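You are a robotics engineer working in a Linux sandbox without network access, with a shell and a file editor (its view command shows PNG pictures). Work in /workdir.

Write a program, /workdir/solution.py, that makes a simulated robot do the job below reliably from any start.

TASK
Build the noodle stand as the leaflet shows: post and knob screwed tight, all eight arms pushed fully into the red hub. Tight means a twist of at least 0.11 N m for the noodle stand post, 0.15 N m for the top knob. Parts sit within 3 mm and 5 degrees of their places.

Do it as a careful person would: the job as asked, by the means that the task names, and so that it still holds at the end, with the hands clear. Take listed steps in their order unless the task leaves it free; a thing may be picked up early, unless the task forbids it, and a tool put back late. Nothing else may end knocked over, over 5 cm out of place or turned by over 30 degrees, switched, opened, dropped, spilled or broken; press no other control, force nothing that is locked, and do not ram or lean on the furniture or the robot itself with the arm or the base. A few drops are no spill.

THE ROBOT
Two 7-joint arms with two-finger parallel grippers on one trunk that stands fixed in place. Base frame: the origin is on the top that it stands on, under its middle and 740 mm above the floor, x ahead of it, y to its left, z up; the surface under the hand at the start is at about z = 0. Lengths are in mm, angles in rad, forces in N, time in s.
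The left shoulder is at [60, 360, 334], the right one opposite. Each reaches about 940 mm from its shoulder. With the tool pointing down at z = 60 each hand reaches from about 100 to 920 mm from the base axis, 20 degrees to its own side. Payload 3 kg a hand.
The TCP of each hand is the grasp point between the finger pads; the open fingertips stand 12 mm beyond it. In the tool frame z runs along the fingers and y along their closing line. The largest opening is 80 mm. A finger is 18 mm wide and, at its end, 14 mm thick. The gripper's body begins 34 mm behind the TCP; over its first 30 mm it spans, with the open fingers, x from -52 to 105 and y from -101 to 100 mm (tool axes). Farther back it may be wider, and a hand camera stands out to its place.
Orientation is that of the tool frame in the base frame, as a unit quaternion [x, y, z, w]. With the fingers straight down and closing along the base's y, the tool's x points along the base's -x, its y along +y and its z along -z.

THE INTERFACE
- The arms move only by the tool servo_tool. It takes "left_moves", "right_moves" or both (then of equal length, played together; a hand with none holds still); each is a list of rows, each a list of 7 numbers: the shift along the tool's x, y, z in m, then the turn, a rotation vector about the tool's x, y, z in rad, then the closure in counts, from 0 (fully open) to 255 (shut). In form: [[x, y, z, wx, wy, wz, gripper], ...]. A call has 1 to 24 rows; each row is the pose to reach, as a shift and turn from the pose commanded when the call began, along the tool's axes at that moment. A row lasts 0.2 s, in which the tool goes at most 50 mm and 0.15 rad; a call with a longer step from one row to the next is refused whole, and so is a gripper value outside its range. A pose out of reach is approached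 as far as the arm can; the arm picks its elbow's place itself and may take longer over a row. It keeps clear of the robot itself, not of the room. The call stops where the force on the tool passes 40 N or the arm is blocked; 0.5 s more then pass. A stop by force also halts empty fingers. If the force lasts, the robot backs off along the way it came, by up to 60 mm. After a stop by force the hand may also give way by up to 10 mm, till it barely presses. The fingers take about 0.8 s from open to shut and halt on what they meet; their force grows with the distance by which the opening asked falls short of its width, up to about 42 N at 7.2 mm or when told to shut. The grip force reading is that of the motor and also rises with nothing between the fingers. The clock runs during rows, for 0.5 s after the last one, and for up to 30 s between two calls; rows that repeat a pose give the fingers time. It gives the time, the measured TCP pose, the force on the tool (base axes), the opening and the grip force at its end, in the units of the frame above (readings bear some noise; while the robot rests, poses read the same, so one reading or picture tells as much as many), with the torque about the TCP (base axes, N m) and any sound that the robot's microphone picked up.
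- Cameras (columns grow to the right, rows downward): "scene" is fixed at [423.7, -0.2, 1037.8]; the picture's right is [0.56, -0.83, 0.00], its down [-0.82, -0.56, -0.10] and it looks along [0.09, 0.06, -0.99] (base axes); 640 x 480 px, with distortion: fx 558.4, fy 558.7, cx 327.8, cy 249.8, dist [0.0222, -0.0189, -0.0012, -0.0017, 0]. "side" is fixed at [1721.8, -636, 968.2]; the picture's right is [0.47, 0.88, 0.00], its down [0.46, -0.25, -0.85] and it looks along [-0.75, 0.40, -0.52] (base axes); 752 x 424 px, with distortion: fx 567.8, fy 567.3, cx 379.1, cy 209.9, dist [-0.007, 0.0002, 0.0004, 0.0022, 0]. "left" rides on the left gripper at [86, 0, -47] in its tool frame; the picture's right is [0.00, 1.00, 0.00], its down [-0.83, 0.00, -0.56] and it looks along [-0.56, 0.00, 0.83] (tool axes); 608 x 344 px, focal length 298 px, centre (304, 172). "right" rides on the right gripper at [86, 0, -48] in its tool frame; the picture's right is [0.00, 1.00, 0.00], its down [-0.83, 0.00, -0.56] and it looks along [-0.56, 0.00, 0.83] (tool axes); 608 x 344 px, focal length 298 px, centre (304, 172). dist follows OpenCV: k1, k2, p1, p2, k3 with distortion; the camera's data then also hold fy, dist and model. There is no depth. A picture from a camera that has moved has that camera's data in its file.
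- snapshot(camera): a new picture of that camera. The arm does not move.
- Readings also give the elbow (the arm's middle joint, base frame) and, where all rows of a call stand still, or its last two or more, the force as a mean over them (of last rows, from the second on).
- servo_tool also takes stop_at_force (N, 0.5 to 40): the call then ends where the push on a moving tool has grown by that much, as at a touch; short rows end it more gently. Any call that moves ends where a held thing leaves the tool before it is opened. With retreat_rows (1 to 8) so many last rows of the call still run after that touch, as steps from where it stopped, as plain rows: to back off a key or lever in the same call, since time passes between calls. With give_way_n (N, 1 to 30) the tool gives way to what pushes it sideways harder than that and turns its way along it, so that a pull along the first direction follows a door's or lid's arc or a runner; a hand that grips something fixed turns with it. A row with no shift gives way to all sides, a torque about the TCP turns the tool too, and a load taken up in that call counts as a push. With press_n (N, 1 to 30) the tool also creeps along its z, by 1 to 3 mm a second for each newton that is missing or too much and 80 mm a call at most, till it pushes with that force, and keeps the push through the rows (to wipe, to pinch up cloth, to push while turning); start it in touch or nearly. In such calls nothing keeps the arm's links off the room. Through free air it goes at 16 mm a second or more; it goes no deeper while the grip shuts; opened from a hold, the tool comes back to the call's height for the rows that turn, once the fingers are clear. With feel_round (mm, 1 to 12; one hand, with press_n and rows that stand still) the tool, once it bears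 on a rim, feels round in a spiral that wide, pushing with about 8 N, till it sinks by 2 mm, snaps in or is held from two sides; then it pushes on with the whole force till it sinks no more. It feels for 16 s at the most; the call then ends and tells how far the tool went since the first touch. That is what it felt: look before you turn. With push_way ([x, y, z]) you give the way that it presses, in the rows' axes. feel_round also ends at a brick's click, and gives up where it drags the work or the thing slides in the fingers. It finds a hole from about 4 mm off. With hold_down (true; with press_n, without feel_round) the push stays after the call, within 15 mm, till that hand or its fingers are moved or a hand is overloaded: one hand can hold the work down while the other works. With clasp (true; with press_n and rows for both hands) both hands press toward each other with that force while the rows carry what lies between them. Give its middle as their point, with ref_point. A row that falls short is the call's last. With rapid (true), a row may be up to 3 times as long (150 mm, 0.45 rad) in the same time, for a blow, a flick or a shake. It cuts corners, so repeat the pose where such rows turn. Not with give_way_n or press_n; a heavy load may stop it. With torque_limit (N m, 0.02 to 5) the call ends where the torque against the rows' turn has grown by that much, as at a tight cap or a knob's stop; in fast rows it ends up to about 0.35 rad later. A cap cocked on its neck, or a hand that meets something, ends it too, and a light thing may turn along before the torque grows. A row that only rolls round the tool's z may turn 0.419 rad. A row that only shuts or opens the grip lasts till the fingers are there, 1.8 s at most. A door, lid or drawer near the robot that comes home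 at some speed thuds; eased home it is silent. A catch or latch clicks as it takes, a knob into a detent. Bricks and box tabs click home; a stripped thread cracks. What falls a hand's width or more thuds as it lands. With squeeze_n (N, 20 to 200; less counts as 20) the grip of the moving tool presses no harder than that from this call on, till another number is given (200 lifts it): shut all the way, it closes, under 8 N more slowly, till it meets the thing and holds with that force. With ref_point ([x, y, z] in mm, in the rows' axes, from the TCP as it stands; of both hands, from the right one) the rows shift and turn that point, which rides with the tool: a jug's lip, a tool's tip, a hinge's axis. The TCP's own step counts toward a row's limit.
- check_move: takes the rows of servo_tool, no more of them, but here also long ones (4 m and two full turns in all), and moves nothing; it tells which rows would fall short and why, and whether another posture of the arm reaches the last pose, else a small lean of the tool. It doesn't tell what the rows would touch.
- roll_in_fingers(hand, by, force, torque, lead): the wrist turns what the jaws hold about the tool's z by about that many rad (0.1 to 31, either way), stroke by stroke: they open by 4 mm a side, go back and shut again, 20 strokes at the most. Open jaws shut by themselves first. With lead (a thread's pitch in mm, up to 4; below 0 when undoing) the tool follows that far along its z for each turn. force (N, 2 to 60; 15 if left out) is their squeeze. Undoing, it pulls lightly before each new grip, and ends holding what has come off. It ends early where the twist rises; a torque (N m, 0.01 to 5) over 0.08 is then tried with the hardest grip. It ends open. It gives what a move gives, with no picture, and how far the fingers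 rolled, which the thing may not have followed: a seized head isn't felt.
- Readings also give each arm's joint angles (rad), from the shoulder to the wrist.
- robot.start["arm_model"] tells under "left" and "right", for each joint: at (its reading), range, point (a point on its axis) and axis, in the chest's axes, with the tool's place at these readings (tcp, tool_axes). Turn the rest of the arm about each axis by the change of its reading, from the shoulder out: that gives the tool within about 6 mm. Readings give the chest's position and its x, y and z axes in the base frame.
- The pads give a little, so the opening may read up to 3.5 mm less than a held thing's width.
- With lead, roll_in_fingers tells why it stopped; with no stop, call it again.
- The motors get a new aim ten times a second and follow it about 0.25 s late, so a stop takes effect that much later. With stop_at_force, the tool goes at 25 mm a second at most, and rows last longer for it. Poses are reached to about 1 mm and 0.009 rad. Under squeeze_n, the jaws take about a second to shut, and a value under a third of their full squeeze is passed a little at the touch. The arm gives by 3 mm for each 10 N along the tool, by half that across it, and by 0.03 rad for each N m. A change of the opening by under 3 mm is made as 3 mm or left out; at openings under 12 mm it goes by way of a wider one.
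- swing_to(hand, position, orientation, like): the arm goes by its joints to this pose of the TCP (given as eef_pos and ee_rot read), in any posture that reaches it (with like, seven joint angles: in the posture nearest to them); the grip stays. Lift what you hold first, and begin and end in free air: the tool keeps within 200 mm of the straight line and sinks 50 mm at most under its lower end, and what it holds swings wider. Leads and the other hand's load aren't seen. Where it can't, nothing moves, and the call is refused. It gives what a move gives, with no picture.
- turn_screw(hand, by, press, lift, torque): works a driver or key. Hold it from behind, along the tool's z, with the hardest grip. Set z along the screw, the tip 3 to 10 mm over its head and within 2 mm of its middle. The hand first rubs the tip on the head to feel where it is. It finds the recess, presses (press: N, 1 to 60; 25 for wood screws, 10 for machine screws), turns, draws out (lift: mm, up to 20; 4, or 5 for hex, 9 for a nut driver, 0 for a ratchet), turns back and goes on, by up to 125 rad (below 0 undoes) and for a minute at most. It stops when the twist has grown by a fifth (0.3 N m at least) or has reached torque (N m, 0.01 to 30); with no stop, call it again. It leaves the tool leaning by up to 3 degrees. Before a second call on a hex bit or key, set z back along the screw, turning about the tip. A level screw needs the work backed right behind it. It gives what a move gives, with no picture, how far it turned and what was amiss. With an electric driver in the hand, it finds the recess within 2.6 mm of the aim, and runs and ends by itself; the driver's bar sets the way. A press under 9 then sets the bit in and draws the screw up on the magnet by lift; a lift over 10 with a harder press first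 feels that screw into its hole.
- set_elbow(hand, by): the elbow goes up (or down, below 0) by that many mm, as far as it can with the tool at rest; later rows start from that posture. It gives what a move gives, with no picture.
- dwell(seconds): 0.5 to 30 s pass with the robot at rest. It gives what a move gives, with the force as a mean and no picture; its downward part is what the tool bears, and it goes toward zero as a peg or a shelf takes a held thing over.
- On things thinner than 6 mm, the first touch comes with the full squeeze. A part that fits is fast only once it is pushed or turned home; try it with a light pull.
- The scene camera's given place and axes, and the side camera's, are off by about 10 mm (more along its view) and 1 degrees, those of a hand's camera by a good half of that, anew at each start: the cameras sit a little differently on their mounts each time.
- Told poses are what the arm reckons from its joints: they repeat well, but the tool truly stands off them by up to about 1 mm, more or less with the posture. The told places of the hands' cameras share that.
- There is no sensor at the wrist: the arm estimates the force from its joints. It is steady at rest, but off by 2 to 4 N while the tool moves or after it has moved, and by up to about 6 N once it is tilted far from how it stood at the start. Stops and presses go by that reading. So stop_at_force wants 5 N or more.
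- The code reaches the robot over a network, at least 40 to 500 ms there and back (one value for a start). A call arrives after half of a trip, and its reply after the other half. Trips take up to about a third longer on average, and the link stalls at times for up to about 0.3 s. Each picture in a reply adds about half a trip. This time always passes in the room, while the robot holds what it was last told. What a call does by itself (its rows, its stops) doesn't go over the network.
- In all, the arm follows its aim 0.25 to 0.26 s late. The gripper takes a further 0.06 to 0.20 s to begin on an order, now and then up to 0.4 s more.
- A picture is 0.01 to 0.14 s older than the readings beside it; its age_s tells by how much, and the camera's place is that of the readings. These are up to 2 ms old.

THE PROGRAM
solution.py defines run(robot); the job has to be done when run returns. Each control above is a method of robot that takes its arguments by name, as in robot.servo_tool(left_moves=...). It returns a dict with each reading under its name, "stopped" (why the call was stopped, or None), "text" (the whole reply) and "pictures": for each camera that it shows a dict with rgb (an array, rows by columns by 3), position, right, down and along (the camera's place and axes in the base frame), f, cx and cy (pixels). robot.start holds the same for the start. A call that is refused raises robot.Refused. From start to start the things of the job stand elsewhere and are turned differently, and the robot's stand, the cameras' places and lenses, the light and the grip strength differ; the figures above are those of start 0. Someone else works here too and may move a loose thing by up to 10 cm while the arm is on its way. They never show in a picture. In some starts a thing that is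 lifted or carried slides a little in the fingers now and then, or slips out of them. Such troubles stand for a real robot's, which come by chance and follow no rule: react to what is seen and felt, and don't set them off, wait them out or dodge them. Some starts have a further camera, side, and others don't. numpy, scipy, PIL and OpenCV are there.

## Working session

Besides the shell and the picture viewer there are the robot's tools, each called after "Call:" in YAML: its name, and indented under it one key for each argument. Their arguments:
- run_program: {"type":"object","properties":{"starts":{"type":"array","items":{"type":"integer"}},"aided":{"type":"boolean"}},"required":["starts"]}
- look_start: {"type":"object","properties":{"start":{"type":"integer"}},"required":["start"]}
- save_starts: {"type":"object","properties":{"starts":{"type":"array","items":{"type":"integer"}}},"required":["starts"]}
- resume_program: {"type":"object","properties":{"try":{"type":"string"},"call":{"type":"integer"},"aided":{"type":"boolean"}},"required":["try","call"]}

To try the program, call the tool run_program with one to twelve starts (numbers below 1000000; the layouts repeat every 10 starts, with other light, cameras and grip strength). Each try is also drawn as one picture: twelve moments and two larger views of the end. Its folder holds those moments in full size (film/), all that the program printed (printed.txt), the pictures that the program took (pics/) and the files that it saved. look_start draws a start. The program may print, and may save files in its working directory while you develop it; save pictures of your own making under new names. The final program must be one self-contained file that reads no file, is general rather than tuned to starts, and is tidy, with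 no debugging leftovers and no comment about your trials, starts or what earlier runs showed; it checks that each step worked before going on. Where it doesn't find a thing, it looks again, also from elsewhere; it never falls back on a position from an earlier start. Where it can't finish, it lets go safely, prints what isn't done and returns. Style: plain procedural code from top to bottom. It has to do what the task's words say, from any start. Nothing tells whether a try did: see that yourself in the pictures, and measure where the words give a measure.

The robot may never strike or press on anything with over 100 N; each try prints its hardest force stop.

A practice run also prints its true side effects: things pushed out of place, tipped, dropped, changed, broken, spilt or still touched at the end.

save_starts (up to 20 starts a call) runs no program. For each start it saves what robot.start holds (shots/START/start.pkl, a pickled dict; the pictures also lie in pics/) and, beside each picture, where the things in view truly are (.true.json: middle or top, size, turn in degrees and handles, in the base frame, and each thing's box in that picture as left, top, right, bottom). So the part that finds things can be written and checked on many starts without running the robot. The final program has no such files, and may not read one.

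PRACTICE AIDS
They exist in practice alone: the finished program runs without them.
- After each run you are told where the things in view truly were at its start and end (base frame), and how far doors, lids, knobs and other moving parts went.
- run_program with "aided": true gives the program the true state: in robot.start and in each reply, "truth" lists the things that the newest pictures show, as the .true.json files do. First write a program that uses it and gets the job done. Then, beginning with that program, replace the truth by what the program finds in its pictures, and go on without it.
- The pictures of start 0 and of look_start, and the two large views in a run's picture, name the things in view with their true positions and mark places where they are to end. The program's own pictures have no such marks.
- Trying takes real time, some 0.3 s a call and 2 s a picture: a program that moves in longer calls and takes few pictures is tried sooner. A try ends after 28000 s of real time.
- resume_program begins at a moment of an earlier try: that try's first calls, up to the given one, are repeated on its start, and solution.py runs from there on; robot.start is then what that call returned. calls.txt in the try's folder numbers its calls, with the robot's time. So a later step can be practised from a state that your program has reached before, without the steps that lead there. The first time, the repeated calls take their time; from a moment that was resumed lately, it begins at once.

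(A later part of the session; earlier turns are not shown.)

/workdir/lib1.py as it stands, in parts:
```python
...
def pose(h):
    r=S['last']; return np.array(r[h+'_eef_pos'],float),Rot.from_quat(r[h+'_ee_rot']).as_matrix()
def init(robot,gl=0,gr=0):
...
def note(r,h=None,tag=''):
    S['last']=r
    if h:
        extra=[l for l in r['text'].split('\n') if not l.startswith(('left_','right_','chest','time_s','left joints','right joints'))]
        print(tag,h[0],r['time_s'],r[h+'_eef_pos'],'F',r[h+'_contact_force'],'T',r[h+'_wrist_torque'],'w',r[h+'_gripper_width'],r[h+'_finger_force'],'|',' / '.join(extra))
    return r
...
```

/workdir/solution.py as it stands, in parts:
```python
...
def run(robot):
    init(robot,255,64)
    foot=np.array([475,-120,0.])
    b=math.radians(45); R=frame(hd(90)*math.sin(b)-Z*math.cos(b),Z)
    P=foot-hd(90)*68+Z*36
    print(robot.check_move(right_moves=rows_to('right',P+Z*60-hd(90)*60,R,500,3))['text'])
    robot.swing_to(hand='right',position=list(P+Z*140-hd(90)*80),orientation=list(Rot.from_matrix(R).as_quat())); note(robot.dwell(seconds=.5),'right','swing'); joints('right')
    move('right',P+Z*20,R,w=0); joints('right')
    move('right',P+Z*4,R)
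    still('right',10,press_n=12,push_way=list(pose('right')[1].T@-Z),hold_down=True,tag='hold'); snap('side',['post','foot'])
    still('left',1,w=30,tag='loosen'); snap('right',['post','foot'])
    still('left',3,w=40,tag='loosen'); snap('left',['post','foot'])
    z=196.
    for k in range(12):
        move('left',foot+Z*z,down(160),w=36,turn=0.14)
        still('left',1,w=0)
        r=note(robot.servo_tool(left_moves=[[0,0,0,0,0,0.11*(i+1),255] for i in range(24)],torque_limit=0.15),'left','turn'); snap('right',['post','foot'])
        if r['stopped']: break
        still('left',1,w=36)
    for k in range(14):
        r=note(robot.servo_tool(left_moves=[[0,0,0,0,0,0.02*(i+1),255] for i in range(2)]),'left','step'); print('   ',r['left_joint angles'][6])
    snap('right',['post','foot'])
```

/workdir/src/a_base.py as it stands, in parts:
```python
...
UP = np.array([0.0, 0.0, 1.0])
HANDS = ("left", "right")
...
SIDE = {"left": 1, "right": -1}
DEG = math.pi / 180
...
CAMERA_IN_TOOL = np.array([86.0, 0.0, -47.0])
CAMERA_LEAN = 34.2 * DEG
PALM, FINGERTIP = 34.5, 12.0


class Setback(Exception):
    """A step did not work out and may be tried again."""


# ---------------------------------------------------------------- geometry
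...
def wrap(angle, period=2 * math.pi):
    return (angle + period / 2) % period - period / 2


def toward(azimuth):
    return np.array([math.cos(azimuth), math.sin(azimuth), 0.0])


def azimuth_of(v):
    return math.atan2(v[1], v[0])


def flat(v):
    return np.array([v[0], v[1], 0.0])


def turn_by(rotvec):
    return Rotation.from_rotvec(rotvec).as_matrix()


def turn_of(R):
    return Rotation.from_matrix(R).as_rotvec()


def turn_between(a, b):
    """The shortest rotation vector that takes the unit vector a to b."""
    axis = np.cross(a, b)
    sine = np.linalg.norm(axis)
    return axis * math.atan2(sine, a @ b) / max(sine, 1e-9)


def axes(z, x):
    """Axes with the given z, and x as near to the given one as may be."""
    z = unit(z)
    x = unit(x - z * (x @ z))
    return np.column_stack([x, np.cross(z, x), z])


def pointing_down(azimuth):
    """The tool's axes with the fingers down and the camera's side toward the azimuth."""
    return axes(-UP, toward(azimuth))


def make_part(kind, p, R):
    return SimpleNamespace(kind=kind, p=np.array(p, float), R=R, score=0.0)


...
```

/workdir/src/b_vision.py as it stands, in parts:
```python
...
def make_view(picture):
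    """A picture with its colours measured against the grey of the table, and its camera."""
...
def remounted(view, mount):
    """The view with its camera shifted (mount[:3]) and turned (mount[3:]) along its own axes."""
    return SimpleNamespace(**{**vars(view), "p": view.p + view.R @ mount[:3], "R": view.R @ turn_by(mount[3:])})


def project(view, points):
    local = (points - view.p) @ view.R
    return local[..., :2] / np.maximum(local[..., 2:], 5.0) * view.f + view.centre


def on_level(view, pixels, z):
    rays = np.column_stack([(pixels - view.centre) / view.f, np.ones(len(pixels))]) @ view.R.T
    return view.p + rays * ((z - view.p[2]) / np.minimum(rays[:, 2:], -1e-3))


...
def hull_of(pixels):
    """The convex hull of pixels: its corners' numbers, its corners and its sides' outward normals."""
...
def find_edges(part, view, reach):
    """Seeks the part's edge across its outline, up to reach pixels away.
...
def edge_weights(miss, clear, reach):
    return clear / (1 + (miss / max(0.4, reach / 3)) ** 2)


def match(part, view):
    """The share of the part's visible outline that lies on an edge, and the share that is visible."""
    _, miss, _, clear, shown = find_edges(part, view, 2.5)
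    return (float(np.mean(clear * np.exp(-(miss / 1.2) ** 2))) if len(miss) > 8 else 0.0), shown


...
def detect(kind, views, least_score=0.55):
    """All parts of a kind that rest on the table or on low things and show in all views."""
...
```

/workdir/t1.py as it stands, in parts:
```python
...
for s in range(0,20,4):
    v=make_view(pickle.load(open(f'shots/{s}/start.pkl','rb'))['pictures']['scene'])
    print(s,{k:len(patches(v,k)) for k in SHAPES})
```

View /workdir/v/a.png

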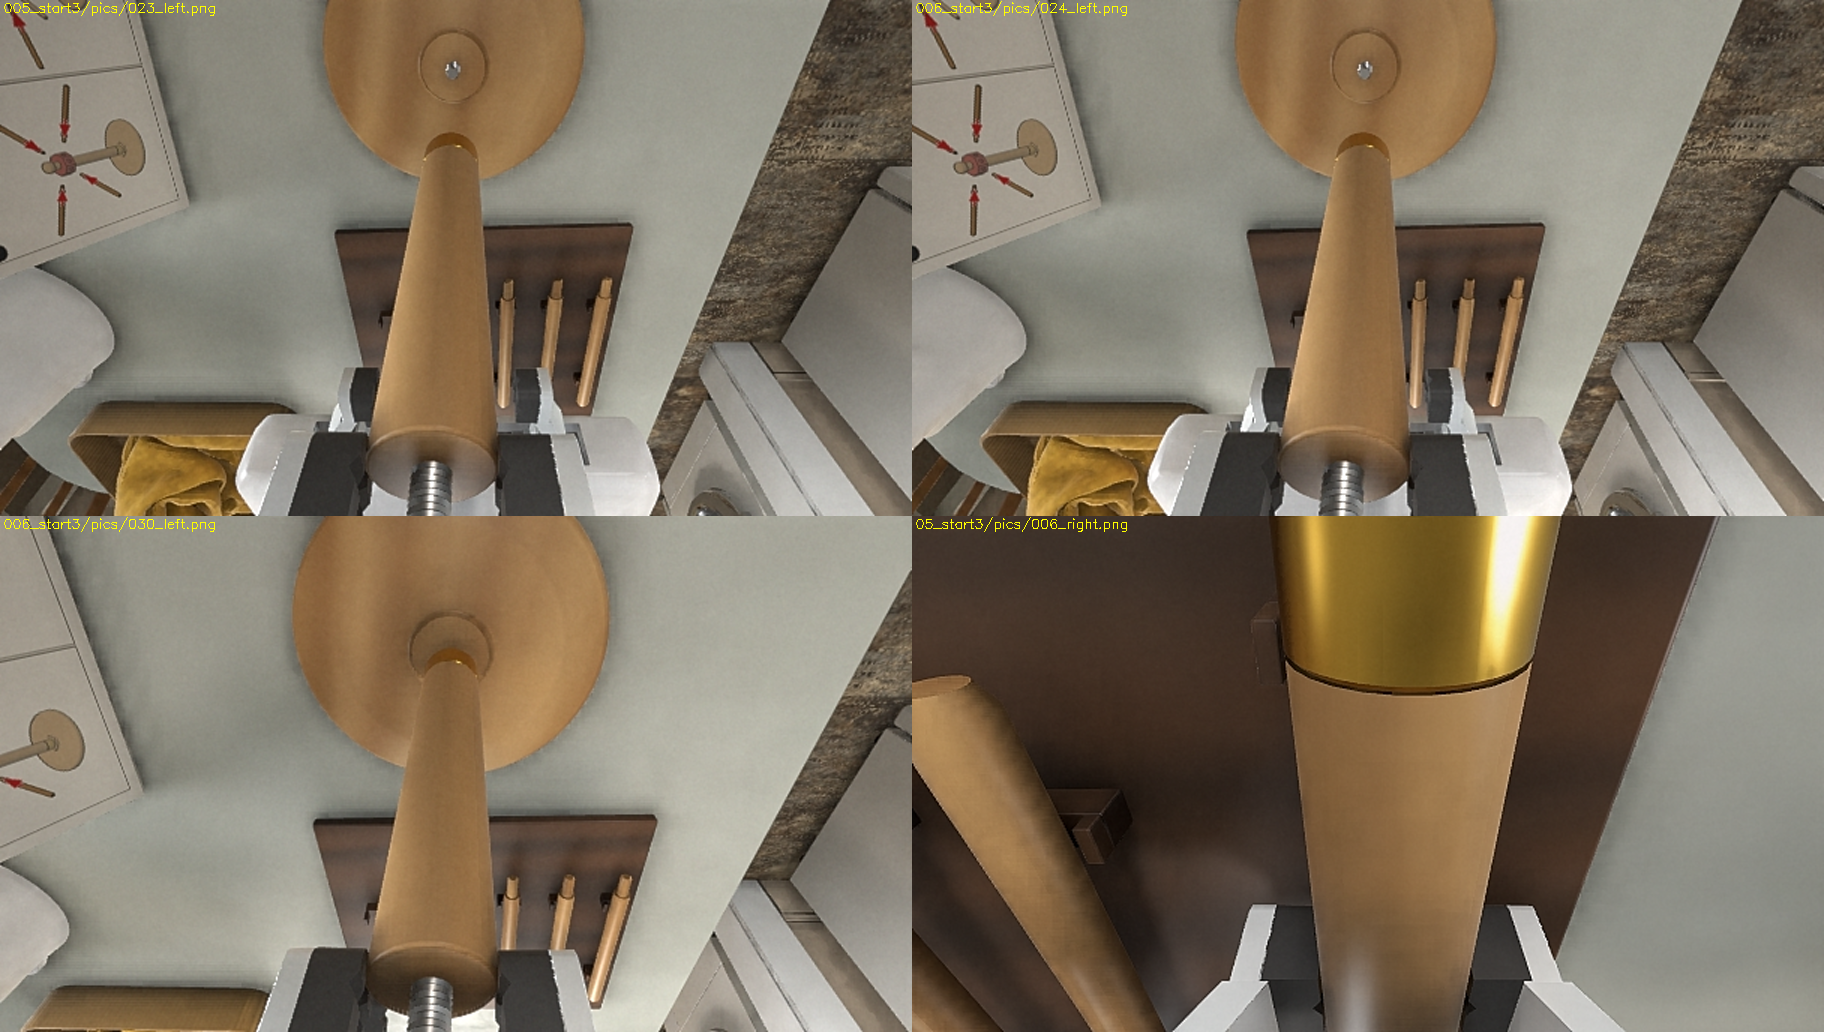

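```bash
cd /workdir && cat > src/c_motion.py <<'E'

# ---------------------------------------------------------------- moving

def pose(hand):
    R = Rotation.from_quat(bot.reading[hand + "_ee_rot"]).as_matrix()
    return np.array(bot.reading[hand + "_eef_pos"]) + bot.shift[hand], R


def opening(hand):
    return bot.reading[hand + "_gripper_width"]


def play(hand, rows, **options):
    """Runs rows of shifts (mm) and turns along the tool's axes and tells why they stopped, if they did."""
    rows = [[float(v) for v in (*np.divide(row[:3], 1000), *row[3:])] + [bot.closure[hand]] for row in rows]
    bot.reading = bot.robot.servo_tool(**{hand + "_moves": rows}, **options)
    return bot.reading["stopped"]


def set_opening(hand, width):
    """Takes effect with the hand's next rows."""
    bot.closure[hand] = round(255 * (1 - min(width, 80) / 80))


def grip(hand, width):
    set_opening(hand, width)
    play(hand, [STILL])


def wrist_middle(hand, p):
    """The azimuth of the camera's side at which the wrist can roll equally far both ways."""
    return azimuth_of(p - (60, 360 * SIDE[hand], 0)) + 135 * DEG * SIDE[hand]


def lean_and_roll(hand, p, R):
    lean = turn_between(-UP, R[:, 2])
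    middle = wrist_middle(hand, p)
    return lean, middle + wrap(azimuth_of((turn_by(-lean) @ R)[:, 0]) - middle)


def roll_left(hand, way):
    """How far the wrist can still roll clockwise (way 1) or back (way -1)."""
    low, high = bot.robot.start["arm_model"][hand]["range"][6]
    angle = bot.reading[hand + "_joint angles"][6]
    return (angle - low if way > 0 else high - angle) - 0.2


def travel(hand, p, R, step=45, **options):
    """Moves in a line, rolling the way that the wrist can, and tells why it stopped, if it did."""
    for _ in range(5):
        p0, R0 = pose(hand)
        (lean0, roll0), (lean1, roll1) = lean_and_roll(hand, p0, R0), lean_and_roll(hand, p, R)
        turn = np.linalg.norm(lean1 - lean0) + abs(roll1 - roll0)
        count = max(1, math.ceil(np.linalg.norm(p - p0) / step), math.ceil(turn / 0.125))
        rows = []
        for share in np.arange(1, min(count, 24) + 1) / count:
            turned = turn_by(lean0 + (lean1 - lean0) * share) @ pointing_down(roll0 + (roll1 - roll0) * share)
            rows.append((*(R0.T @ (p - p0) * share), *turn_of(R0.T @ turned)))
        stopped = play(hand, rows, **options)
        if stopped or count <= 24:
            break
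    return stopped


def miss_of(hand, p, R):
    """How far the tool is from a pose, with a turn counted at 100 mm from the TCP."""
    p0, R0 = pose(hand)
    return np.linalg.norm(p - p0) + 100 * np.linalg.norm(turn_of(R0.T @ R))


def move(hand, p, R=None, within=8.0, step=45):
    R = pose(hand)[1] if R is None else R
    for _ in range(3):
        stopped = travel(hand, p, R, step)
        if stopped:
            raise Setback(f"the {hand} hand was stopped: {stopped}")
        if miss_of(hand, p, R) < within:
            return
    if miss_of(hand, p, R) > 8:
        raise Setback(f"the {hand} hand does not reach {np.round(p)}")


def rise(hand, z):
    p = pose(hand)[0]
    if p[2] < z - 3:
        move(hand, flat(p) + z * UP, within=25)


def go_over(hand, p, R, z=CLEAR_Z):
    """Moves to a pose by way of a height at which nothing stands."""
    rise(hand, z)
    if p[2] < z - 3:
        move(hand, flat(p) + z * UP, R, within=25)
    move(hand, p, R)


def park(hand):
    place = np.array([430.0, 560.0 * SIDE[hand], CLEAR_Z])
    if np.linalg.norm(pose(hand)[0] - place) > 20:
        go_over(hand, place, pointing_down(SIDE[hand] * 90 * DEG))


def tool_pose_for(held, p, R):
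    """The tool's pose that puts a held part at the given pose."""
    turned = R @ held.R.T
    return p - turned @ held.p, turned


# ---------------------------------------------------------------- looking

def finger_hulls(hand, view):
    p, R = pose(hand)
    inner = opening(hand) / 2 + 0.5
    finger = np.array([(x, y, z) for x in (-1, 1) for y, z in ((0, 12), (14, 12), (0, -20), (24, -20))], float)
    finger = finger * (10, 1, 1) + (0, inner, 0)
    return [hull_of(project(view, (finger * (1, side, 1)) @ R.T + p)) for side in (-1, 1)]


def look(hand):
    view = make_view(bot.robot.snapshot(camera=hand)["pictures"][hand])
    view.p += bot.shift[hand]
    view = remounted(view, bot.mount[hand])
    view.hidden = finger_hulls(hand, view)
    return view


def look_pose(point, azimuth, elevation, distance):
    """The tool's pose whose camera faces the point from that azimuth, elevation and distance."""
    def downward(angle):
        return -toward(azimuth) * math.cos(angle) - UP * math.sin(angle)

    R = axes(downward(elevation + CAMERA_LEAN), toward(azimuth))
    return point - downward(elevation) * distance - R @ CAMERA_IN_TOOL, R


def own_side(hand):
    """The azimuth from the foot to the hand's board."""
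    return bot.front + SIDE[hand] * 90 * DEG


def mount_and_foot(views, foot):
    """Fits the camera's place on the hand, and the foot's on the table, to all views at once."""
    stiffness = np.diag(1 / np.array([10, 10, 10, 0.02, 0.02, 0.02, 30, 30, 2.0]) ** 2)
    moved = np.zeros(9)
    for reach in (30, 24, 18, 12, 9, 6, 4, 3, 2, 2, 2):
        normal, pull = stiffness.copy(), -stiffness @ moved
        for view in views:
            view = remounted(view, moved[:6])
            points, miss, slope, clear, _ = find_edges(make_part("foot", foot.p + moved[6:], foot.R), view, reach)
            J = np.hstack([-slope @ view.R, -np.cross(points - view.p, slope) @ view.R, slope])
            weighted = J.T * edge_weights(miss, clear, reach)
            normal += weighted @ J
            pull += weighted @ miss
        moved += np.linalg.solve(normal, pull)
    foot = make_part("foot", foot.p + moved[6:], foot.R)
    foot.score = min(match(foot, remounted(view, moved[:6]))[0] for view in views)
    return moved[:6], foot


def calibrate(hand, foot):
    """Finds how the hand's camera truly sits, from views all round the foot; gives the foot's place."""
    bot.mount[hand], views = np.zeros(6), []
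    for turn, elevation, distance, aside in ((0, 58, 270, 0), (70, 66, 260, 60), (0, 86, 220, -50),
                                             (-25, 34, 220, 50), (-80, 62, 240, -60), (-50, 56, 170, 0)):
        azimuth = own_side(hand) + SIDE[hand] * turn * DEG
        p, R = look_pose(foot.p + 10 * UP + aside * toward(azimuth + 90 * DEG), azimuth, elevation * DEG, distance)
        (move if views else go_over)(hand, p, R)
        views.append(look(hand))
        if len(views) == 1:
            foot = nearest(detect("foot", views, 0.4), foot.p, 200)
            foot = make_part("foot", on_level(views[0], project(views[0], foot.p[None]), 0)[0], foot.R)
    bot.mount[hand], foot = mount_and_foot(views, foot)
    dbg("calibrate", hand, bot.mount[hand][:3], bot.mount[hand][3:] / DEG, foot)
    if foot.score < 0.6:
        raise Setback("the views of the foot do not agree")
    return foot


def nearest(parts, p, within):
    parts = [part for part in parts if np.linalg.norm(flat(part.p - p)) < within]
    if not parts:
        raise Setback(f"nothing like the part is seen near {np.round(p[:2])}")
    return min(parts, key=lambda part: np.linalg.norm(flat(part.p - p)))


def room_view():
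    return make_view(bot.robot.snapshot(camera="scene")["pictures"]["scene"])
E
python3 - <<'E'
import re
s=open('/workdir/src/a_base.py').read()
s=s.replace('''PALM, FINGERTIP = 34.5, 12.0
''','''PALM, FINGERTIP = 34.5, 12.0
CLEAR_Z = 310.0
STILL = (0, 0, 0, 0, 0, 0)

# The robot, its last readings and what has been found out about it and about the table.
bot = SimpleNamespace()
''')
open('/workdir/src/a_base.py','w').write(s)
E
cat > src/dev.py <<'E'


# ================================================================ development only
import pickle, os, sys, time, traceback
np.set_printoptions(precision=2, suppress=True, linewidth=170)
DEV = SimpleNamespace(calls=0, truth={}, t0=0, views=[])


def _fmt(a):
    if isinstance(a, SimpleNamespace) and hasattr(a, "kind"):
        return f"<{a.kind} {a.p} z{np.round(a.R[:, 2], 3).tolist()} xaz{azimuth_of(a.R[:, 0]) / DEG:.1f} s{a.score:.2f}>"
    if isinstance(a, (list, tuple)):
        return "[" + ", ".join(map(_fmt, a)) + "]"
    if isinstance(a, float):
        return f"{a:.3f}"
    return str(a)


def dbg(*args):
    print(f"@{DEV.calls}", *map(_fmt, args), flush=True)


def truth(*names):
    for t in DEV.truth:
        if any(n in t["name"] for n in names):
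            print("      truth", t["name"], t["centre"], t["yaw"], t["tilt"], t["foot_top_z"])


class Spy:
    def __init__(self, robot):
        self._r, self.start, self.Refused = robot, robot.start, robot.Refused

    def __getattr__(self, name):
        def call(**kw):
            r = getattr(self._r, name)(**kw)
            DEV.calls += 1
            DEV.truth = r.get("truth", DEV.truth)
            if name == "snapshot":
                pic = r["pictures"][kw["camera"]]
                print(f"   {DEV.calls} snap {kw['camera']}")
                os.makedirs("meta", exist_ok=True)
                pickle.dump((kw["camera"], pic, {k: v for k, v in bot.reading.items() if k not in ("pictures", "truth", "arm_model")},
                             dict(bot.mount), dict(bot.shift), r.get("truth")), open(f"meta/{DEV.calls:03d}.pkl", "wb")) if KEEP_VIEWS else None
            elif "time_s" in r:
                for h in HANDS:
                    if h + "_moves" in kw or kw.get("hand") == h or name == "dwell":
                        extra = [l for l in r["text"].split("\n") if l and not l.startswith(("left_", "right_", "chest", "time_s", "left joints", "right joints"))]
                        opts = {k: v for k, v in kw.items() if not k.endswith("_moves") and k != "push_way"}
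                        print(f"   {DEV.calls} {r['time_s']} {h[0]}{len(kw.get(h + '_moves', []))} {r[h + '_eef_pos']} F{r[h + '_contact_force']} T{r[h + '_wrist_torque']}"
                              f" w{r[h + '_gripper_width']} q{r[h + '_joint angles'][6]}", opts or "", "|", " / ".join(extra)[:330])
            return r
        return call


def checkpoint(tag):
    state = {k: v for k, v in vars(bot).items() if k not in ("robot", "reading")}
    pickle.dump((state, DEV.calls, bot.robot.start["arm_model"]), open(f"state_{tag}.pkl", "wb"))
    dbg("CHECKPOINT", tag)


def restore(robot, path):
    state, DEV.calls, model = pickle.load(open(path, "rb"))
    vars(bot).update(state)
    bot.robot = Spy(robot)
    bot.robot.start = {**robot.start, "arm_model": model}
    bot.reading = robot.start
    if "left_eef_pos" not in robot.start:
        bot.reading = bot.robot.dwell(seconds=0.5)


KEEP_VIEWS = True
E
cat > build.py <<'E'
"""build.py dev EXPFILE | final"""
import sys,glob,re
parts=sorted(glob.glob('/workdir/src/[a-z]_*.py'))
text='\n'.join(open(f).read().rstrip('\n')+'\n' for f in parts)
if sys.argv[1]=='dev':
    text+=open('/workdir/src/dev.py').read()+'\n\n'+open(sys.argv[2]).read()
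else:
    text=''.join(l for l in text.splitlines(True) if not re.match(r'\s*(dbg|truth|checkpoint)\(',l))
open('/workdir/solution.py','w').write(text)
compile(text,'solution.py','exec'); print(len(text.splitlines()),'lines')
E
mkdir -p exp; cat > exp/e1.py <<'E'
def run(robot):
    bot.robot, bot.reading = Spy(robot), robot.start
    bot.closure = {h: 0 for h in HANDS}
    bot.shift = {h: np.zeros(3) for h in HANDS}
    bot.mount = {h: np.zeros(6) for h in HANDS}
    for h in HANDS: park(h)
    v = room_view(); truth("foot","post","hub","knob","arm")
    found = {k: detect(k,[v],0.2) for k in SHAPES}
    for k in found: dbg(k, len(found[k])); [dbg("   ",p) for p in found[k]]
    d = sum(np.exp(2j*azimuth_of(a.R[:,2])) for a in found["arm"])
    bot.front = wrap(np.angle(d)/2+90*DEG, math.pi)
    dbg("front", bot.front/DEG)
    foot = found["foot"][0]
    for h in ("right","left"):
        foot = calibrate(h, foot); truth("foot")
        park(h)
E
python3 build.py dev exp/e1.py
```

```text
619 lines
```

Call:
run_program:
  starts: [0,2,3,5]
  aided: true

```text
start 0: the program ran to its end; ended at 57 s after 34 calls; force stops 0; side effects: none; picture: runs/008_start0/film.png
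truly, at the start (base frame, mm): noodle stand foot middle [434.0, -7.0, 20.0], turned 112.0 degrees; arm hub middle [242.0, 79.0, 22.0], turned 135.0 degrees; drying arm middle [695.0, -112.0, 23.0], turned 48.0 degrees; drying arm middle [666.0, -143.0, 23.0], turned 48.0 degrees; drying arm middle [638.0, -174.0, 23.0], turned 48.0 degrees; drying arm middle [610.0, -205.0, 23.0], turned 48.0 degrees; drying arm middle [332.0, 263.0, 23.0], turned -135.0 degrees; drying arm middle [302.0, 233.0, 23.0], turned -135.0 degrees; drying arm middle [273.0, 204.0, 23.0], turned -135.0 degrees; drying arm middle [243.0, 174.0, 23.0], turned -135.0 degrees; noodle stand post middle [575.0, -256.0, 30.0], turned 48.0 degrees; top knob middle [166.0, 183.0, 28.0], turned -173.0 degrees; left noodle board middle [626.0, -193.0, 13.0], turned 138.0 degrees; right noodle board middle [254.0, 191.0, 11.0], turned 135.0 degrees; small yellow t-shirt middle [528.0, -574.0, 38.0], its own corners (two of the hem, then the upper outer ends) [[519.0, -566.0, 27.0], [523.0, -589.0, 5.0], [585.0, -548.0, 5.0], [499.0, -661.0, 7.0]], the middle of its top edge [566.0, -622.0, 5.0], 18% lying open
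truly, at the end (base frame, mm): noodle stand foot middle [434.0, -7.0, 20.0], turned 112.0 degrees; arm hub middle [242.0, 79.0, 22.0], turned 135.0 degrees; drying arm middle [695.0, -112.0, 23.0], turned 48.0 degrees; drying arm middle [666.0, -143.0, 23.0], turned 48.0 degrees; drying arm middle [638.0, -174.0, 23.0], turned 48.0 degrees; drying arm middle [610.0, -205.0, 23.0], turned 48.0 degrees; drying arm middle [332.0, 263.0, 23.0], turned -135.0 degrees; drying arm middle [302.0, 233.0, 23.0], turned -135.0 degrees; drying arm middle [273.0, 204.0, 23.0], turned -135.0 degrees; drying arm middle [243.0, 174.0, 23.0], turned -135.0 degrees; noodle stand post middle [575.0, -256.0, 30.0], turned 48.0 degrees; top knob middle [166.0, 183.0, 28.0], turned -173.0 degrees; small yellow t-shirt middle [528.0, -574.0, 38.0], its own corners (two of the hem, then the upper outer ends) [[519.0, -566.0, 27.0], [523.0, -589.0, 5.0], [585.0, -548.0, 5.0], [499.0, -661.0, 7.0]], the middle of its top edge [566.0, -622.0, 5.0], 18% lying open; ironing basket middle [536.0, -577.0, 23.0], turned -135.0 degrees; noodle stand leaflet middle [234.0, -226.0, 133.0], turned 123.0 degrees
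.97>
@4     <arm [ 596.79 -211.28   29.38] z[-0.732, 0.682, -0.015] xaz133.5 s0.97>
@4     <arm [ 654.71 -148.67   28.64] z[-0.732, 0.682, -0.01] xaz148.8 s0.97>
@4     <arm [ 625.86 -180.03   29.16] z[-0.731, 0.683, -0.015] xaz137.3 s0.97>
@4 front 45.837
   5 11.4 r12 [464.4, -50.2, 309.2] F[0.5, 0.9, 3.2] T[-0.12, 0.03, 0.0] w80.0 q-1.696  | 
   6 13.3 r3 [462.0, -48.6, 202.9] F[0.0, -0.2, 2.9] T[0.09, -0.22, 0.04] w80.0 q-1.644  | 
   7 snap right
   8 16.5 r12 [476.7, -60.1, 186.7] F[0.7, -0.5, 3.5] T[-0.01, 0.02, 0.07] w80.0 q-0.401  | 
   9 snap right
   10 20.0 r14 [374.4, -19.1, 145.5] F[2.7, 1.4, 2.3] T[0.11, 0.32, -0.03] w80.0 q-0.792  | 
   11 snap right
   12 22.9 r11 [530.8, 11.5, 122.1] F[0.6, 0.9, 2.9] T[-0.07, -0.28, 0.07] w80.0 q-2.253  | 
   13 snap right
   14 26.1 r12 [496.0, -38.1, 165.7] F[-0.2, 1.0, 1.4] T[-0.14, 0.13, -0.02] w80.0 q-2.95  | 
   15 snap right
   16 28.0 r6 [443.9, -7.4, 103.0] F[1.0, -0.3, 1.2] T[-0.01, 0.05, -0.01] w80.0 q-2.262  | 
   17 snap right
@17 calibrate right [ 1.7  -1.5  -0.63] [-0.3  -0.22 -0.34] <foot [433.76  -8.34  -1.  ] z[0.0, -0.0, 1.0] xaz-0.0 s0.83>
      truth noodle stand foot [434.0, -7.0, 20.0] 112.0 0 [0.0, 40.0]
   18 29.8 r5 [444.9, -7.6, 309.8] F[0.9, 0.1, 3.0] T[-0.16, 0.06, -0.09] w80.0 q-2.531  | 
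   19 33.2 r14 [428.4, -560.8, 311.1] F[-0.1, -0.4, 4.2] T[0.16, -0.13, 0.04] w80.0 q-2.058  | 
   20 36.3 l12 [390.1, 32.9, 311.1] F[1.0, -0.8, -0.1] T[0.05, 0.17, 0.01] w80.0 q-0.066  | 
   21 37.5 l3 [391.4, 32.7, 187.6] F[1.2, -0.7, -0.1] T[0.0, 0.17, 0.26] w80.0 q0.007  | 
   22 snap left
   23 40.5 l12 [426.4, -71.3, 186.6] F[0.0, -0.1, 1.1] T[0.01, 0.16, 0.1] w80.0 q1.21  | 
   24 snap left
   25 44.0 l14 [486.8, 6.7, 144.7] F[1.0, -2.2, 1.6] T[-0.03, -0.05, 0.09] w80.0 q0.079  | 
   26 snap left
   27 47.0 l11 [350.0, 57.3, 121.8] F[0.4, -1.5, -1.3] T[0.08, 0.04, 0.1] w80.0 q-1.422  | 
   28 snap left
   29 50.1 l12 [494.8, -10.8, 165.2] F[0.6, -0.4, -0.8] T[-0.13, 0.03, -0.01] w80.0 q-1.178  | 
   30 snap left
   31 52.0 l6 [427.4, 4.6, 104.2] F[1.6, -0.7, 0.2] T[0.05, 0.08, 0.06] w80.0 q-0.688  | 
   32 snap left
@32 calibrate left [3.9  6.3  2.57] [ 0.29  0.05 -0.17] <foot [433.61  -5.98  -0.95] z[-0.0, 0.0, 1.0] xaz-0.0 s0.79>
      truth noodle stand foot [434.0, -7.0, 20.0] 112.0 0 [0.0, 40.0]
   33 53.8 l5 [426.1, 4.2, 309.5] F[1.7, -0.6, -1.0] T[0.06, 0.13, -0.05] w80.0 q-0.915  | 
   34 57.1 l13 [431.0, 559.5, 310.6] F[0.8, -0.4, 0.5] T[-0.16, -0.03, 0.02] w80.0 q-1.962  |

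start 2: the program crashed; ended at 50 s after 28 calls; force stops 0; side effects: none; picture: runs/008_start2/film.png
truly, at the start (base frame, mm): noodle stand foot middle [572.0, -129.0, 20.0], turned 12.0 degrees; arm hub middle [404.0, 126.0, 22.0], turned 178.0 degrees; drying arm middle [627.0, -393.0, 23.0], turned -1.0 degrees; drying arm middle [585.0, -392.0, 23.0], turned -1.0 degrees; drying arm middle [543.0, -391.0, 23.0], turned -1.0 degrees; drying arm middle [501.0, -390.0, 23.0], turned -1.0 degrees; drying arm middle [619.0, 148.0, 23.0], turned -180.0 degrees; drying arm middle [577.0, 148.0, 23.0], turned -180.0 degrees; drying arm middle [535.0, 148.0, 23.0], turned -180.0 degrees; drying arm middle [493.0, 148.0, 23.0], turned -180.0 degrees; noodle stand post middle [440.0, -398.0, 30.0], turned -1.0 degrees; top knob middle [418.0, 270.0, 28.0], turned -94.0 degrees; right noodle board middle [513.0, 152.0, 11.0], turned 90.0 degrees; left noodle board middle [521.0, -395.0, 13.0], turned 89.0 degrees; noodle stand leaflet middle [218.0, -46.0, 133.0], turned 94.0 degrees
truly, at the end (base frame, mm): noodle stand foot middle [572.0, -129.0, 20.0], turned 12.0 degrees; arm hub middle [404.0, 126.0, 22.0], turned 178.0 degrees; drying arm middle [627.0, -393.0, 23.0], turned -1.0 degrees; drying arm middle [585.0, -392.0, 23.0], turned -1.0 degrees; drying arm middle [543.0, -391.0, 23.0], turned -1.0 degrees; drying arm middle [501.0, -390.0, 23.0], turned -1.0 degrees; drying arm middle [619.0, 148.0, 23.0], turned -180.0 degrees; drying arm middle [577.0, 148.0, 23.0], turned -180.0 degrees; drying arm middle [535.0, 148.0, 23.0], turned -180.0 degrees; drying arm middle [493.0, 148.0, 23.0], turned -180.0 degrees; noodle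 stand post middle [440.0, -398.0, 30.0], turned -1.0 degrees; top knob middle [418.0, 270.0, 28.0], turned -94.0 degrees; left noodle board middle [521.0, -395.0, 13.0], turned 89.0 degrees; right noodle board middle [513.0, 152.0, 11.0], turned 90.0 degrees; small yellow t-shirt middle [167.0, -580.0, 38.0], its own corners (two of the hem, then the upper outer ends) [[166.0, -568.0, 27.0], [153.0, -586.0, 5.0], [226.0, -602.0, 5.0], [85.0, -620.0, 7.0]], the middle of its top edge [160.0, -641.0, 5.0], 18% lying open; noodle stand leaflet middle [218.0, -46.0, 133.0], turned 94.0 degrees
3, 0.01] w80.0 q-0.026  | 
   10 snap right
   11 22.1 r14 [520.7, -91.2, 145.5] F[0.2, -0.3, -3.3] T[-0.19, -0.03, -0.01] w80.0 q-0.625  | 
   12 snap right
   13 25.2 r11 [650.2, -185.5, 121.4] F[0.4, 0.2, -0.4] T[0.09, -0.08, 0.12] w80.0 q-2.011  | 
   14 snap right
   15 28.5 r12 [590.3, -193.7, 166.8] F[-1.3, 0.3, -0.1] T[-0.01, -0.2, 0.0] w80.0 q-2.459  | 
   16 snap right
   17 30.7 r6 [576.9, -134.9, 102.9] F[-1.8, -1.3, -1.5] T[0.06, -0.28, 0.03] w80.0 q-1.89  | 
   18 snap right
@18 calibrate right [-0.89  0.75  4.91] [ 0.42 -0.27  0.37] <foot [ 572.12 -128.33   -1.54] z[0.0, -0.0, 1.0] xaz-0.0 s0.80>
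      truth noodle stand foot [572.0, -129.0, 20.0] 12.0 0 [0.0, 40.0]
   19 32.8 r5 [577.2, -134.6, 310.7] F[-0.7, -1.0, -1.5] T[0.07, -0.18, 0.1] w80.0 q-1.997  | 
   20 36.4 r11 [430.1, -559.0, 309.8] F[0.5, -1.5, -1.3] T[0.12, -0.07, 0.04] w80.0 q-2.004  | 
   21 40.3 l15 [571.2, -69.6, 310.2] F[0.6, 1.0, 0.2] T[-0.19, -0.01, 0.11] w80.0 q-1.07  | 
   22 41.5 l3 [574.0, -69.0, 188.2] F[-0.1, 1.2, 1.2] T[-0.15, -0.15, 0.06] w80.0 q-1.131  | 
   23 snap left
   24 44.9 l12 [525.0, -173.7, 185.3] F[-0.6, 1.0, 0.6] T[-0.2, -0.14, -0.11] w80.0 q0.185  | 
   25 snap left
   26 47.8 l14 [583.8, -167.3, 161.1] F[0.3, 0.9, -0.5] T[-0.31, -0.06, -0.18] w80.0 q-0.374  | left hand out of reach, approached as far as the arm can: row 9 (row 9: the arm is stretched; short by 5.0 mm and 0.052 rad)
   27 48.7 l6 [583.7, -166.8, 161.1] F[-0.8, 0.7, 0.1] T[-0.4, -0.16, -0.14] w80.0 q-0.379  | left hand out of reach, approached as far as the arm can: row 1 (row 1: the arm is stretched; short by 7.0 mm and 0.07 rad)
   28 49.6 l6 [583.6, -166.6, 160.6] F[-1.4, 0.9, -1.0] T[-0.37, -0.3, -0.08] w80.0 q-0.387  | left hand out of reach, approached as far as the arm can: row 1 (row 1: the arm is stretched; short by 7.0 mm and 0.07 rad)
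Traceback (most recent call last):
  File "solution.py", line 618, in run
    foot = calibrate(h, foot); truth("foot")
  File "solution.py", line 510, in calibrate
    (move if views else go_over)(hand, p, R)
    ~~~~~~~~~~~~~~~~~~~~~~~~~~~~^^^^^^^^^^^^
  File "solution.py", line 423, in move
    raise Setback(f"the {hand} hand does not reach {np.round(p)}")
<run_path>.Setback: the left hand does not reach [ 624. -165.  146.]

start 3: the program ran to its end; ended at 61 s after 33 calls; force stops 0; side effects: none; picture: runs/008_start3/film.png
truly, at the start (base frame, mm): noodle stand foot middle [475.0, -120.0, 20.0], turned 82.0 degrees; arm hub middle [427.0, 85.0, 22.0], turned 90.0 degrees; drying arm middle [609.0, -372.0, 23.0], turned 2.0 degrees; drying arm middle [567.0, -374.0, 23.0], turned 2.0 degrees; drying arm middle [525.0, -375.0, 23.0], turned 2.0 degrees; drying arm middle [483.0, -376.0, 23.0], turned 2.0 degrees; drying arm middle [621.0, 151.0, 23.0], turned 180.0 degrees; drying arm middle [579.0, 151.0, 23.0], turned 180.0 degrees; drying arm middle [537.0, 151.0, 23.0], turned 180.0 degrees; drying arm middle [495.0, 151.0, 23.0], turned 180.0 degrees; noodle stand post middle [422.0, -387.0, 30.0], turned 2.0 degrees; top knob middle [409.0, 176.0, 28.0], turned 72.0 degrees; right noodle board middle [515.0, 155.0, 11.0], turned 90.0 degrees; left noodle board middle [503.0, -380.0, 13.0], turned 92.0 degrees; noodle stand leaflet middle [186.0, -11.0, 133.0], turned 84.0 degrees
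truly, at the end (base frame, mm): noodle stand foot middle [475.0, -120.0, 20.0], turned 82.0 degrees; arm hub middle [427.0, 85.0, 22.0], turned 90.0 degrees; drying arm middle [609.0, -372.0, 23.0], turned 2.0 degrees; drying arm middle [567.0, -374.0, 23.0], turned 2.0 degrees; drying arm middle [525.0, -375.0, 23.0], turned 2.0 degrees; drying arm middle [483.0, -376.0, 23.0], turned 2.0 degrees; drying arm middle [621.0, 151.0, 23.0], turned 180.0 degrees; drying arm middle [579.0, 151.0, 23.0], turned 180.0 degrees; drying arm middle [537.0, 151.0, 23.0], turned 180.0 degrees; drying arm middle [495.0, 151.0, 23.0], turned 180.0 degrees; noodle stand post middle [422.0, -387.0, 30.0], turned 2.0 degrees; top knob middle [409.0, 176.0, 28.0], turned 72.0 degrees; left noodle board middle [503.0, -380.0, 13.0], turned 92.0 degrees; small yellow t-shirt middle [167.0, -579.0, 38.0], its own corners (two of the hem, then the upper outer ends) [[167.0, -568.0, 27.0], [153.0, -586.0, 5.0], [226.0, -602.0, 5.0], [85.0, -620.0, 7.0]], the middle of its top edge [160.0, -641.0, 5.0], 18% lying open; ironing basket middle [170.0, -587.0, 23.0], turned -180.0 degrees
z[-0.031, 0.999, 0.005] xaz-90.8 s0.96>
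@3     <arm [615.93 169.9   22.26] z[0.011, -1.0, 0.004] xaz114.6 s0.95>
@3     <arm [ 481.85 -357.3    23.06] z[-0.039, 0.999, 0.002] xaz-76.0 s0.94>
@3 front 1.370
   4 11.1 r9 [472.3, -162.1, 309.0] F[-0.6, -0.1, 1.1] T[0.06, -0.12, 0.0] w80.0 q-1.136  | 
   5 12.4 r3 [473.3, -162.3, 183.3] F[-1.7, -1.2, 1.6] T[0.23, -0.38, 0.07] w80.0 q-1.087  | 
   6 snap right
   7 16.4 r12 [462.7, -193.6, 185.2] F[-1.5, 0.8, 1.4] T[0.0, -0.18, -0.01] w80.0 q0.009  | 
   8 snap right
   9 20.1 r14 [418.9, -93.0, 144.9] F[-3.4, 1.3, 1.4] T[0.11, -0.28, 0.1] w80.0 q-0.468  | 
   10 snap right
   11 23.2 r11 [551.6, -182.3, 121.3] F[0.4, -0.6, 0.8] T[0.19, -0.03, 0.0] w80.0 q-2.103  | 
   12 snap right
   13 26.5 r12 [492.4, -192.0, 166.1] F[-1.5, 0.7, -0.9] T[-0.03, -0.24, -0.11] w80.0 q-2.489  | 
   14 snap right
   15 28.4 r5 [475.9, -133.5, 103.9] F[-1.4, -0.9, 1.0] T[0.15, -0.2, 0.04] w80.0 q-1.813  | 
   16 snap right
@16 calibrate right [-3.88  7.82  4.75] [ 0.41 -0.27 -0.05] <foot [ 474.4  -120.57    0.06] z[0.0, -0.0, 1.0] xaz-0.0 s0.86>
      truth noodle stand foot [475.0, -120.0, 20.0] 82.0 0 [0.0, 40.0]
   17 30.4 r5 [474.9, -134.1, 309.3] F[-1.7, -0.4, 0.0] T[0.18, -0.21, -0.06] w80.0 q-2.056  | 
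   18 33.2 r10 [428.1, -560.3, 309.8] F[-1.2, 0.7, 0.9] T[-0.06, -0.27, -0.09] w80.0 q-2.037  | 
   19 37.4 l14 [473.5, -59.5, 312.1] F[0.3, 1.3, -0.6] T[-0.26, -0.03, 0.04] w80.0 q-0.717  | 
   20 39.4 l3 [472.7, -62.4, 188.5] F[0.1, 0.4, -0.7] T[-0.19, -0.03, 0.02] w80.0 q-0.689  | 
   21 snap left
   22 42.7 l12 [424.1, -166.4, 185.8] F[-0.5, 0.8, -0.5] T[-0.05, -0.16, 0.01] w80.0 q0.565  | 
   23 snap left
   24 46.5 l14 [521.9, -152.8, 145.0] F[0.5, -0.1, -1.1] T[-0.21, -0.19, 0.13] w80.0 q-0.543  | 
   25 snap left
   26 49.6 l11 [458.8, -19.8, 121.6] F[-0.7, 0.3, 0.4] T[-0.06, -0.26, 0.11] w80.0 q-1.649  | 
   27 snap left
   28 53.0 l12 [515.4, -171.3, 165.4] F[-0.1, 1.1, -0.1] T[-0.34, -0.28, -0.12] w80.0 q-1.836  | 
   29 snap left
   30 54.9 l5 [479.1, -113.0, 103.2] F[0.7, 0.7, -0.1] T[-0.05, 0.09, 0.03] w80.0 q-1.4  | 
   31 snap left
@31 calibrate left [ 3.63 -2.47  7.69] [-0.49  0.05 -0.55] <foot [ 475.15 -118.69   -0.43] z[-0.0, 0.0, 1.0] xaz0.0 s0.75>
      truth noodle stand foot [475.0, -120.0, 20.0] 82.0 0 [0.0, 40.0]
   32 56.9 l5 [478.3, -113.6, 310.5] F[-0.1, 0.2, -0.1] T[-0.25, 0.0, 0.09] w80.0 q-1.491  | 
   33 61.0 l16 [429.1, 560.2, 309.7] F[-0.5, -0.3, 0.1] T[-0.02, -0.33, 0.05] w80.0 q-1.937  |

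start 5: the program ran to its end; ended at 70 s after 35 calls; force stops 0; side effects: none; picture: runs/008_start5/film.png
truly, at the start (base frame, mm): noodle stand foot middle [508.0, -111.0, 20.0], turned 106.0 degrees; arm hub middle [346.0, 123.0, 22.0], turned 93.0 degrees; drying arm middle [571.0, -371.0, 23.0], turned 0.0 degrees; drying arm middle [529.0, -371.0, 23.0], turned 0.0 degrees; drying arm middle [487.0, -371.0, 23.0], turned 0.0 degrees; drying arm middle [445.0, -371.0, 23.0], turned 0.0 degrees; drying arm middle [571.0, 151.0, 23.0], turned -180.0 degrees; drying arm middle [529.0, 151.0, 23.0], turned -180.0 degrees; drying arm middle [487.0, 151.0, 23.0], turned -180.0 degrees; drying arm middle [445.0, 151.0, 23.0], turned -180.0 degrees; noodle stand post middle [384.0, -380.0, 30.0], turned 0.0 degrees; top knob middle [389.0, 232.0, 28.0], turned -155.0 degrees; left noodle board middle [465.0, -375.0, 13.0], turned 90.0 degrees; right noodle board middle [465.0, 155.0, 11.0], turned 90.0 degrees
truly, at the end (base frame, mm): noodle stand foot middle [508.0, -111.0, 20.0], turned 106.0 degrees; arm hub middle [346.0, 123.0, 22.0], turned 93.0 degrees; drying arm middle [571.0, -371.0, 23.0], turned 0.0 degrees; drying arm middle [529.0, -371.0, 23.0], turned 0.0 degrees; drying arm middle [487.0, -371.0, 23.0], turned 0.0 degrees; drying arm middle [445.0, -371.0, 23.0], turned 0.0 degrees; drying arm middle [571.0, 151.0, 23.0], turned -180.0 degrees; drying arm middle [529.0, 151.0, 23.0], turned -180.0 degrees; drying arm middle [487.0, 151.0, 23.0], turned -180.0 degrees; drying arm middle [445.0, 151.0, 23.0], turned -180.0 degrees; noodle stand post middle [384.0, -380.0, 30.0], turned 0.0 degrees; top knob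 middle [389.0, 232.0, 28.0], turned -155.0 degrees; left noodle board middle [465.0, -375.0, 13.0], turned 90.0 degrees; small yellow t-shirt middle [117.0, -579.0, 38.0], its own corners (two of the hem, then the upper outer ends) [[117.0, -568.0, 27.0], [103.0, -586.0, 5.0], [176.0, -602.0, 5.0], [35.0, -620.0, 7.0]], the middle of its top edge [110.0, -641.0, 5.0], 18% lying open; ironing basket middle [120.0, -587.0, 23.0], turned -180.0 degrees
72.26   22.94] z[-0.006, 1.0, -0.001] xaz88.8 s0.87>
@5     <arm [ 462.44 -372.88   25.02] z[-0.006, 1.0, -0.0] xaz44.1 s0.87>
@5     <arm [ 504.42 -371.44   23.2 ] z[-0.004, 1.0, 0.0] xaz-169.8 s0.86>
@5 front 0.416
   6 12.9 r9 [480.0, -167.5, 310.0] F[0.2, 0.2, 0.7] T[0.1, 0.0, -0.22] w79.9 q-1.138  | 
   7 14.3 r3 [480.8, -169.6, 182.4] F[-0.7, 0.3, 2.7] T[0.06, 0.02, -0.08] w79.9 q-1.096  | 
   8 snap right
   9 18.1 r12 [510.4, -170.4, 186.3] F[0.0, 0.1, 1.7] T[-0.05, 0.08, -0.21] w79.9 q0.044  | 
   10 snap right
   11 22.6 r14 [466.9, -69.3, 145.4] F[-0.2, 1.4, 2.4] T[0.13, 0.0, -0.02] w79.9 q-0.51  | 
   12 snap right
   13 26.3 r11 [598.6, -159.8, 121.8] F[0.4, 0.2, 0.9] T[0.05, 0.04, -0.05] w79.9 q-1.958  | 
   14 snap right
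   15 30.1 r12 [539.1, -168.3, 164.7] F[1.7, 2.2, -0.1] T[-0.06, 0.2, -0.26] w79.9 q-2.384  | 
   16 snap right
   17 32.7 r6 [525.2, -110.0, 103.8] F[1.8, 0.5, 0.4] T[0.05, 0.31, -0.13] w79.9 q-1.747  | 
   18 snap right
@18 calibrate right [ 7.59 -1.11  6.78] [ 0.6  -0.13  0.47] <foot [ 508.75 -109.21   -0.05] z[-0.0, -0.0, 1.0] xaz-0.0 s0.85>
      truth noodle stand foot [508.0, -111.0, 20.0] 106.0 0 [0.0, 40.0]
   19 35.3 r5 [524.6, -110.6, 310.3] F[-0.3, 2.0, -0.3] T[-0.17, 0.02, -0.2] w79.9 q-1.963  | 
   20 39.1 r11 [431.3, -560.0, 308.7] F[0.0, 0.6, 0.5] T[-0.12, 0.06, -0.19] w79.9 q-2.053  | 
   21 43.4 l14 [509.7, -48.5, 312.0] F[-0.2, -0.3, 0.3] T[0.04, -0.04, -0.01] w79.9 q-0.763  | 
   22 45.7 l3 [509.0, -51.0, 188.4] F[0.1, -0.8, -0.8] T[-0.06, 0.17, -0.06] w79.9 q-0.7  | 
   23 snap left
   24 49.4 l12 [457.4, -158.5, 185.1] F[-0.4, -0.1, -1.2] T[-0.04, -0.04, 0.15] w79.9 q0.555  | 
   25 snap left
   26 53.6 l14 [557.2, -146.8, 146.7] F[0.0, 0.6, -0.2] T[-0.31, 0.12, 0.09] w79.9 q-0.592  | 
   27 snap left
   28 57.2 l11 [495.4, -13.4, 121.6] F[0.4, 0.6, -1.4] T[-0.21, 0.02, 0.13] w79.9 q-1.548  | 
   29 snap left
   30 61.0 l12 [549.9, -164.8, 165.1] F[1.0, 0.4, -2.1] T[-0.13, 0.09, 0.05] w79.9 q-1.843  | 
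   31 snap left
   32 63.4 l5 [514.2, -105.4, 102.9] F[1.0, -1.4, -0.6] T[0.02, 0.07, 0.15] w79.9 q-1.389  | 
   33 snap left
@33 calibrate left [ 2.03 -0.33 -8.66] [ 0.03 -0.04  0.07] <foot [ 508.03 -110.65    0.4 ] z[0.0, 0.0, 1.0] xaz-0.0 s0.89>
      truth noodle stand foot [508.0, -111.0, 20.0] 106.0 0 [0.0, 40.0]
   34 66.0 l5 [513.8, -105.9, 310.7] F[0.3, 0.0, -0.8] T[-0.02, 0.0, 0.06] w79.9 q-1.501  | 
   35 70.0 l15 [427.7, 560.1, 309.1] F[-0.3, -2.5, -0.9] T[0.14, -0.05, 0.09] w79.9 q-2.014  |
```

```bash
cd /workdir && for s in 0 2 3 5; do grep -E "^@. " runs/008_start$s/printed.txt | grep -v "<arm" | cut -c1-120; done; grep -c "<arm" runs/008_start*/printed.txt
```

```text
@4 foot 1
@4     <foot [419.58  -8.13  14.67] z[0.0, 0.0, 1.0] xaz0.0 s0.99>
@4 post 1
@4     <post [ 578.02 -279.72   28.51] z[-0.734, 0.679, 0.011] xaz-63.2 s0.90>
@4 hub 1
@4     <hub [224.19  80.56  30.44] z[-0.0, 0.0, 1.0] xaz-0.2 s0.96>
@4 knob 2
@4     <knob [144.5  189.09  24.77] z[0.0, 0.0, 1.0] xaz-0.0 s0.97>
@4     <knob [175.52 -68.72  19.85] z[-0.703, 0.711, -0.035] xaz128.9 s0.59>
@4 arm 8
@4 front 45.837
@5 foot 1
@5     <foot [ 581.72 -101.36   11.06] z[0.0, -0.0, 1.0] xaz-0.0 s0.99>
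@5 post 1
@5     <post [ 442.49 -392.69   21.59] z[0.035, 0.999, 0.006] xaz-100.2 s0.94>
@5 hub 1
@5     <hub [410.17 165.24  15.6 ] z[0.0, -0.0, 1.0] xaz2.1 s0.72>
@5 knob 2
@5     <knob [264.3  158.79  18.95] z[-0.277, 0.961, 0.004] xaz-80.1 s0.84>
@5     <knob [425.59 312.85  22.26] z[0.0, -0.0, 1.0] xaz0.0 s0.79>
@5 arm 8
@5 front -1.146
@3 foot 2
@3     <foot [ 471.   -102.55   -6.22] z[-0.0, 0.0, 1.0] xaz-0.0 s0.98>
@3     <foot [ 165.61 -566.08   10.8 ] z[0.0, -0.0, 1.0] xaz0.0 s0.21>
@3 post 1
@3     <post [ 419.04 -395.2    18.13] z[-0.035, 0.999, 0.018] xaz-88.9 s0.92>
@3 hub 1
@3     <hub [420.28 103.57  16.16] z[0.0, 0.0, 1.0] xaz0.6 s0.86>
@3 knob 5
@3     <knob [401.62 194.43  22.7 ] z[0.0, -0.0, 1.0] xaz-0.0 s0.94>
@3     <knob [242.6  157.93  21.88] z[-0.198, 0.98, -0.002] xaz97.7 s0.71>
@3     <knob [246.43  50.04  19.81] z[-0.147, 0.989, 0.013] xaz-90.0 s0.58>
@3     <knob [114.77 -51.09  21.02] z[0.677, -0.736, 0.0] xaz-176.2 s0.57>
@3     <knob [ 134.47 -570.76   20.96] z[-0.995, -0.102, 0.005] xaz4.6 s0.44>
@3 arm 8
@3 front 1.370
@5 foot 1
@5     <foot [ 479.53 -109.87   -6.57] z[-0.0, 0.0, 1.0] xaz-0.0 s0.98>
@5 post 1
@5     <post [ 355.48 -402.39   24.44] z[-0.003, 1.0, 0.0] xaz-47.1 s0.91>
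@5 hub 2
@5     <hub [314.73 123.94  18.11] z[0.0, 0.0, 1.0] xaz4.3 s0.94>
@5     <hub [54.93 73.75 26.7 ] z[-0.568, -0.823, 0.0] xaz71.7 s0.33>
@5 knob 4
@5     <knob [355.43 235.11  22.68] z[0.0, -0.0, 1.0] xaz0.0 s0.78>
@5     <knob [195.92 134.47  21.08] z[-0.6, 0.8, -0.006] xaz132.0 s0.77>
@5     <knob [206.08  24.47  19.81] z[-0.46, 0.888, -0.012] xaz114.2 s0.58>
@5     <knob [ 82.64 -48.38  19.39] z[-0.614, -0.789, -0.029] xaz-126.7 s0.49>
@5 arm 8
@5 front 0.416
runs/008_start0/printed.txt:8
runs/008_start2/printed.txt:8
runs/008_start3/printed.txt:8
runs/008_start5/printed.txt:8
```

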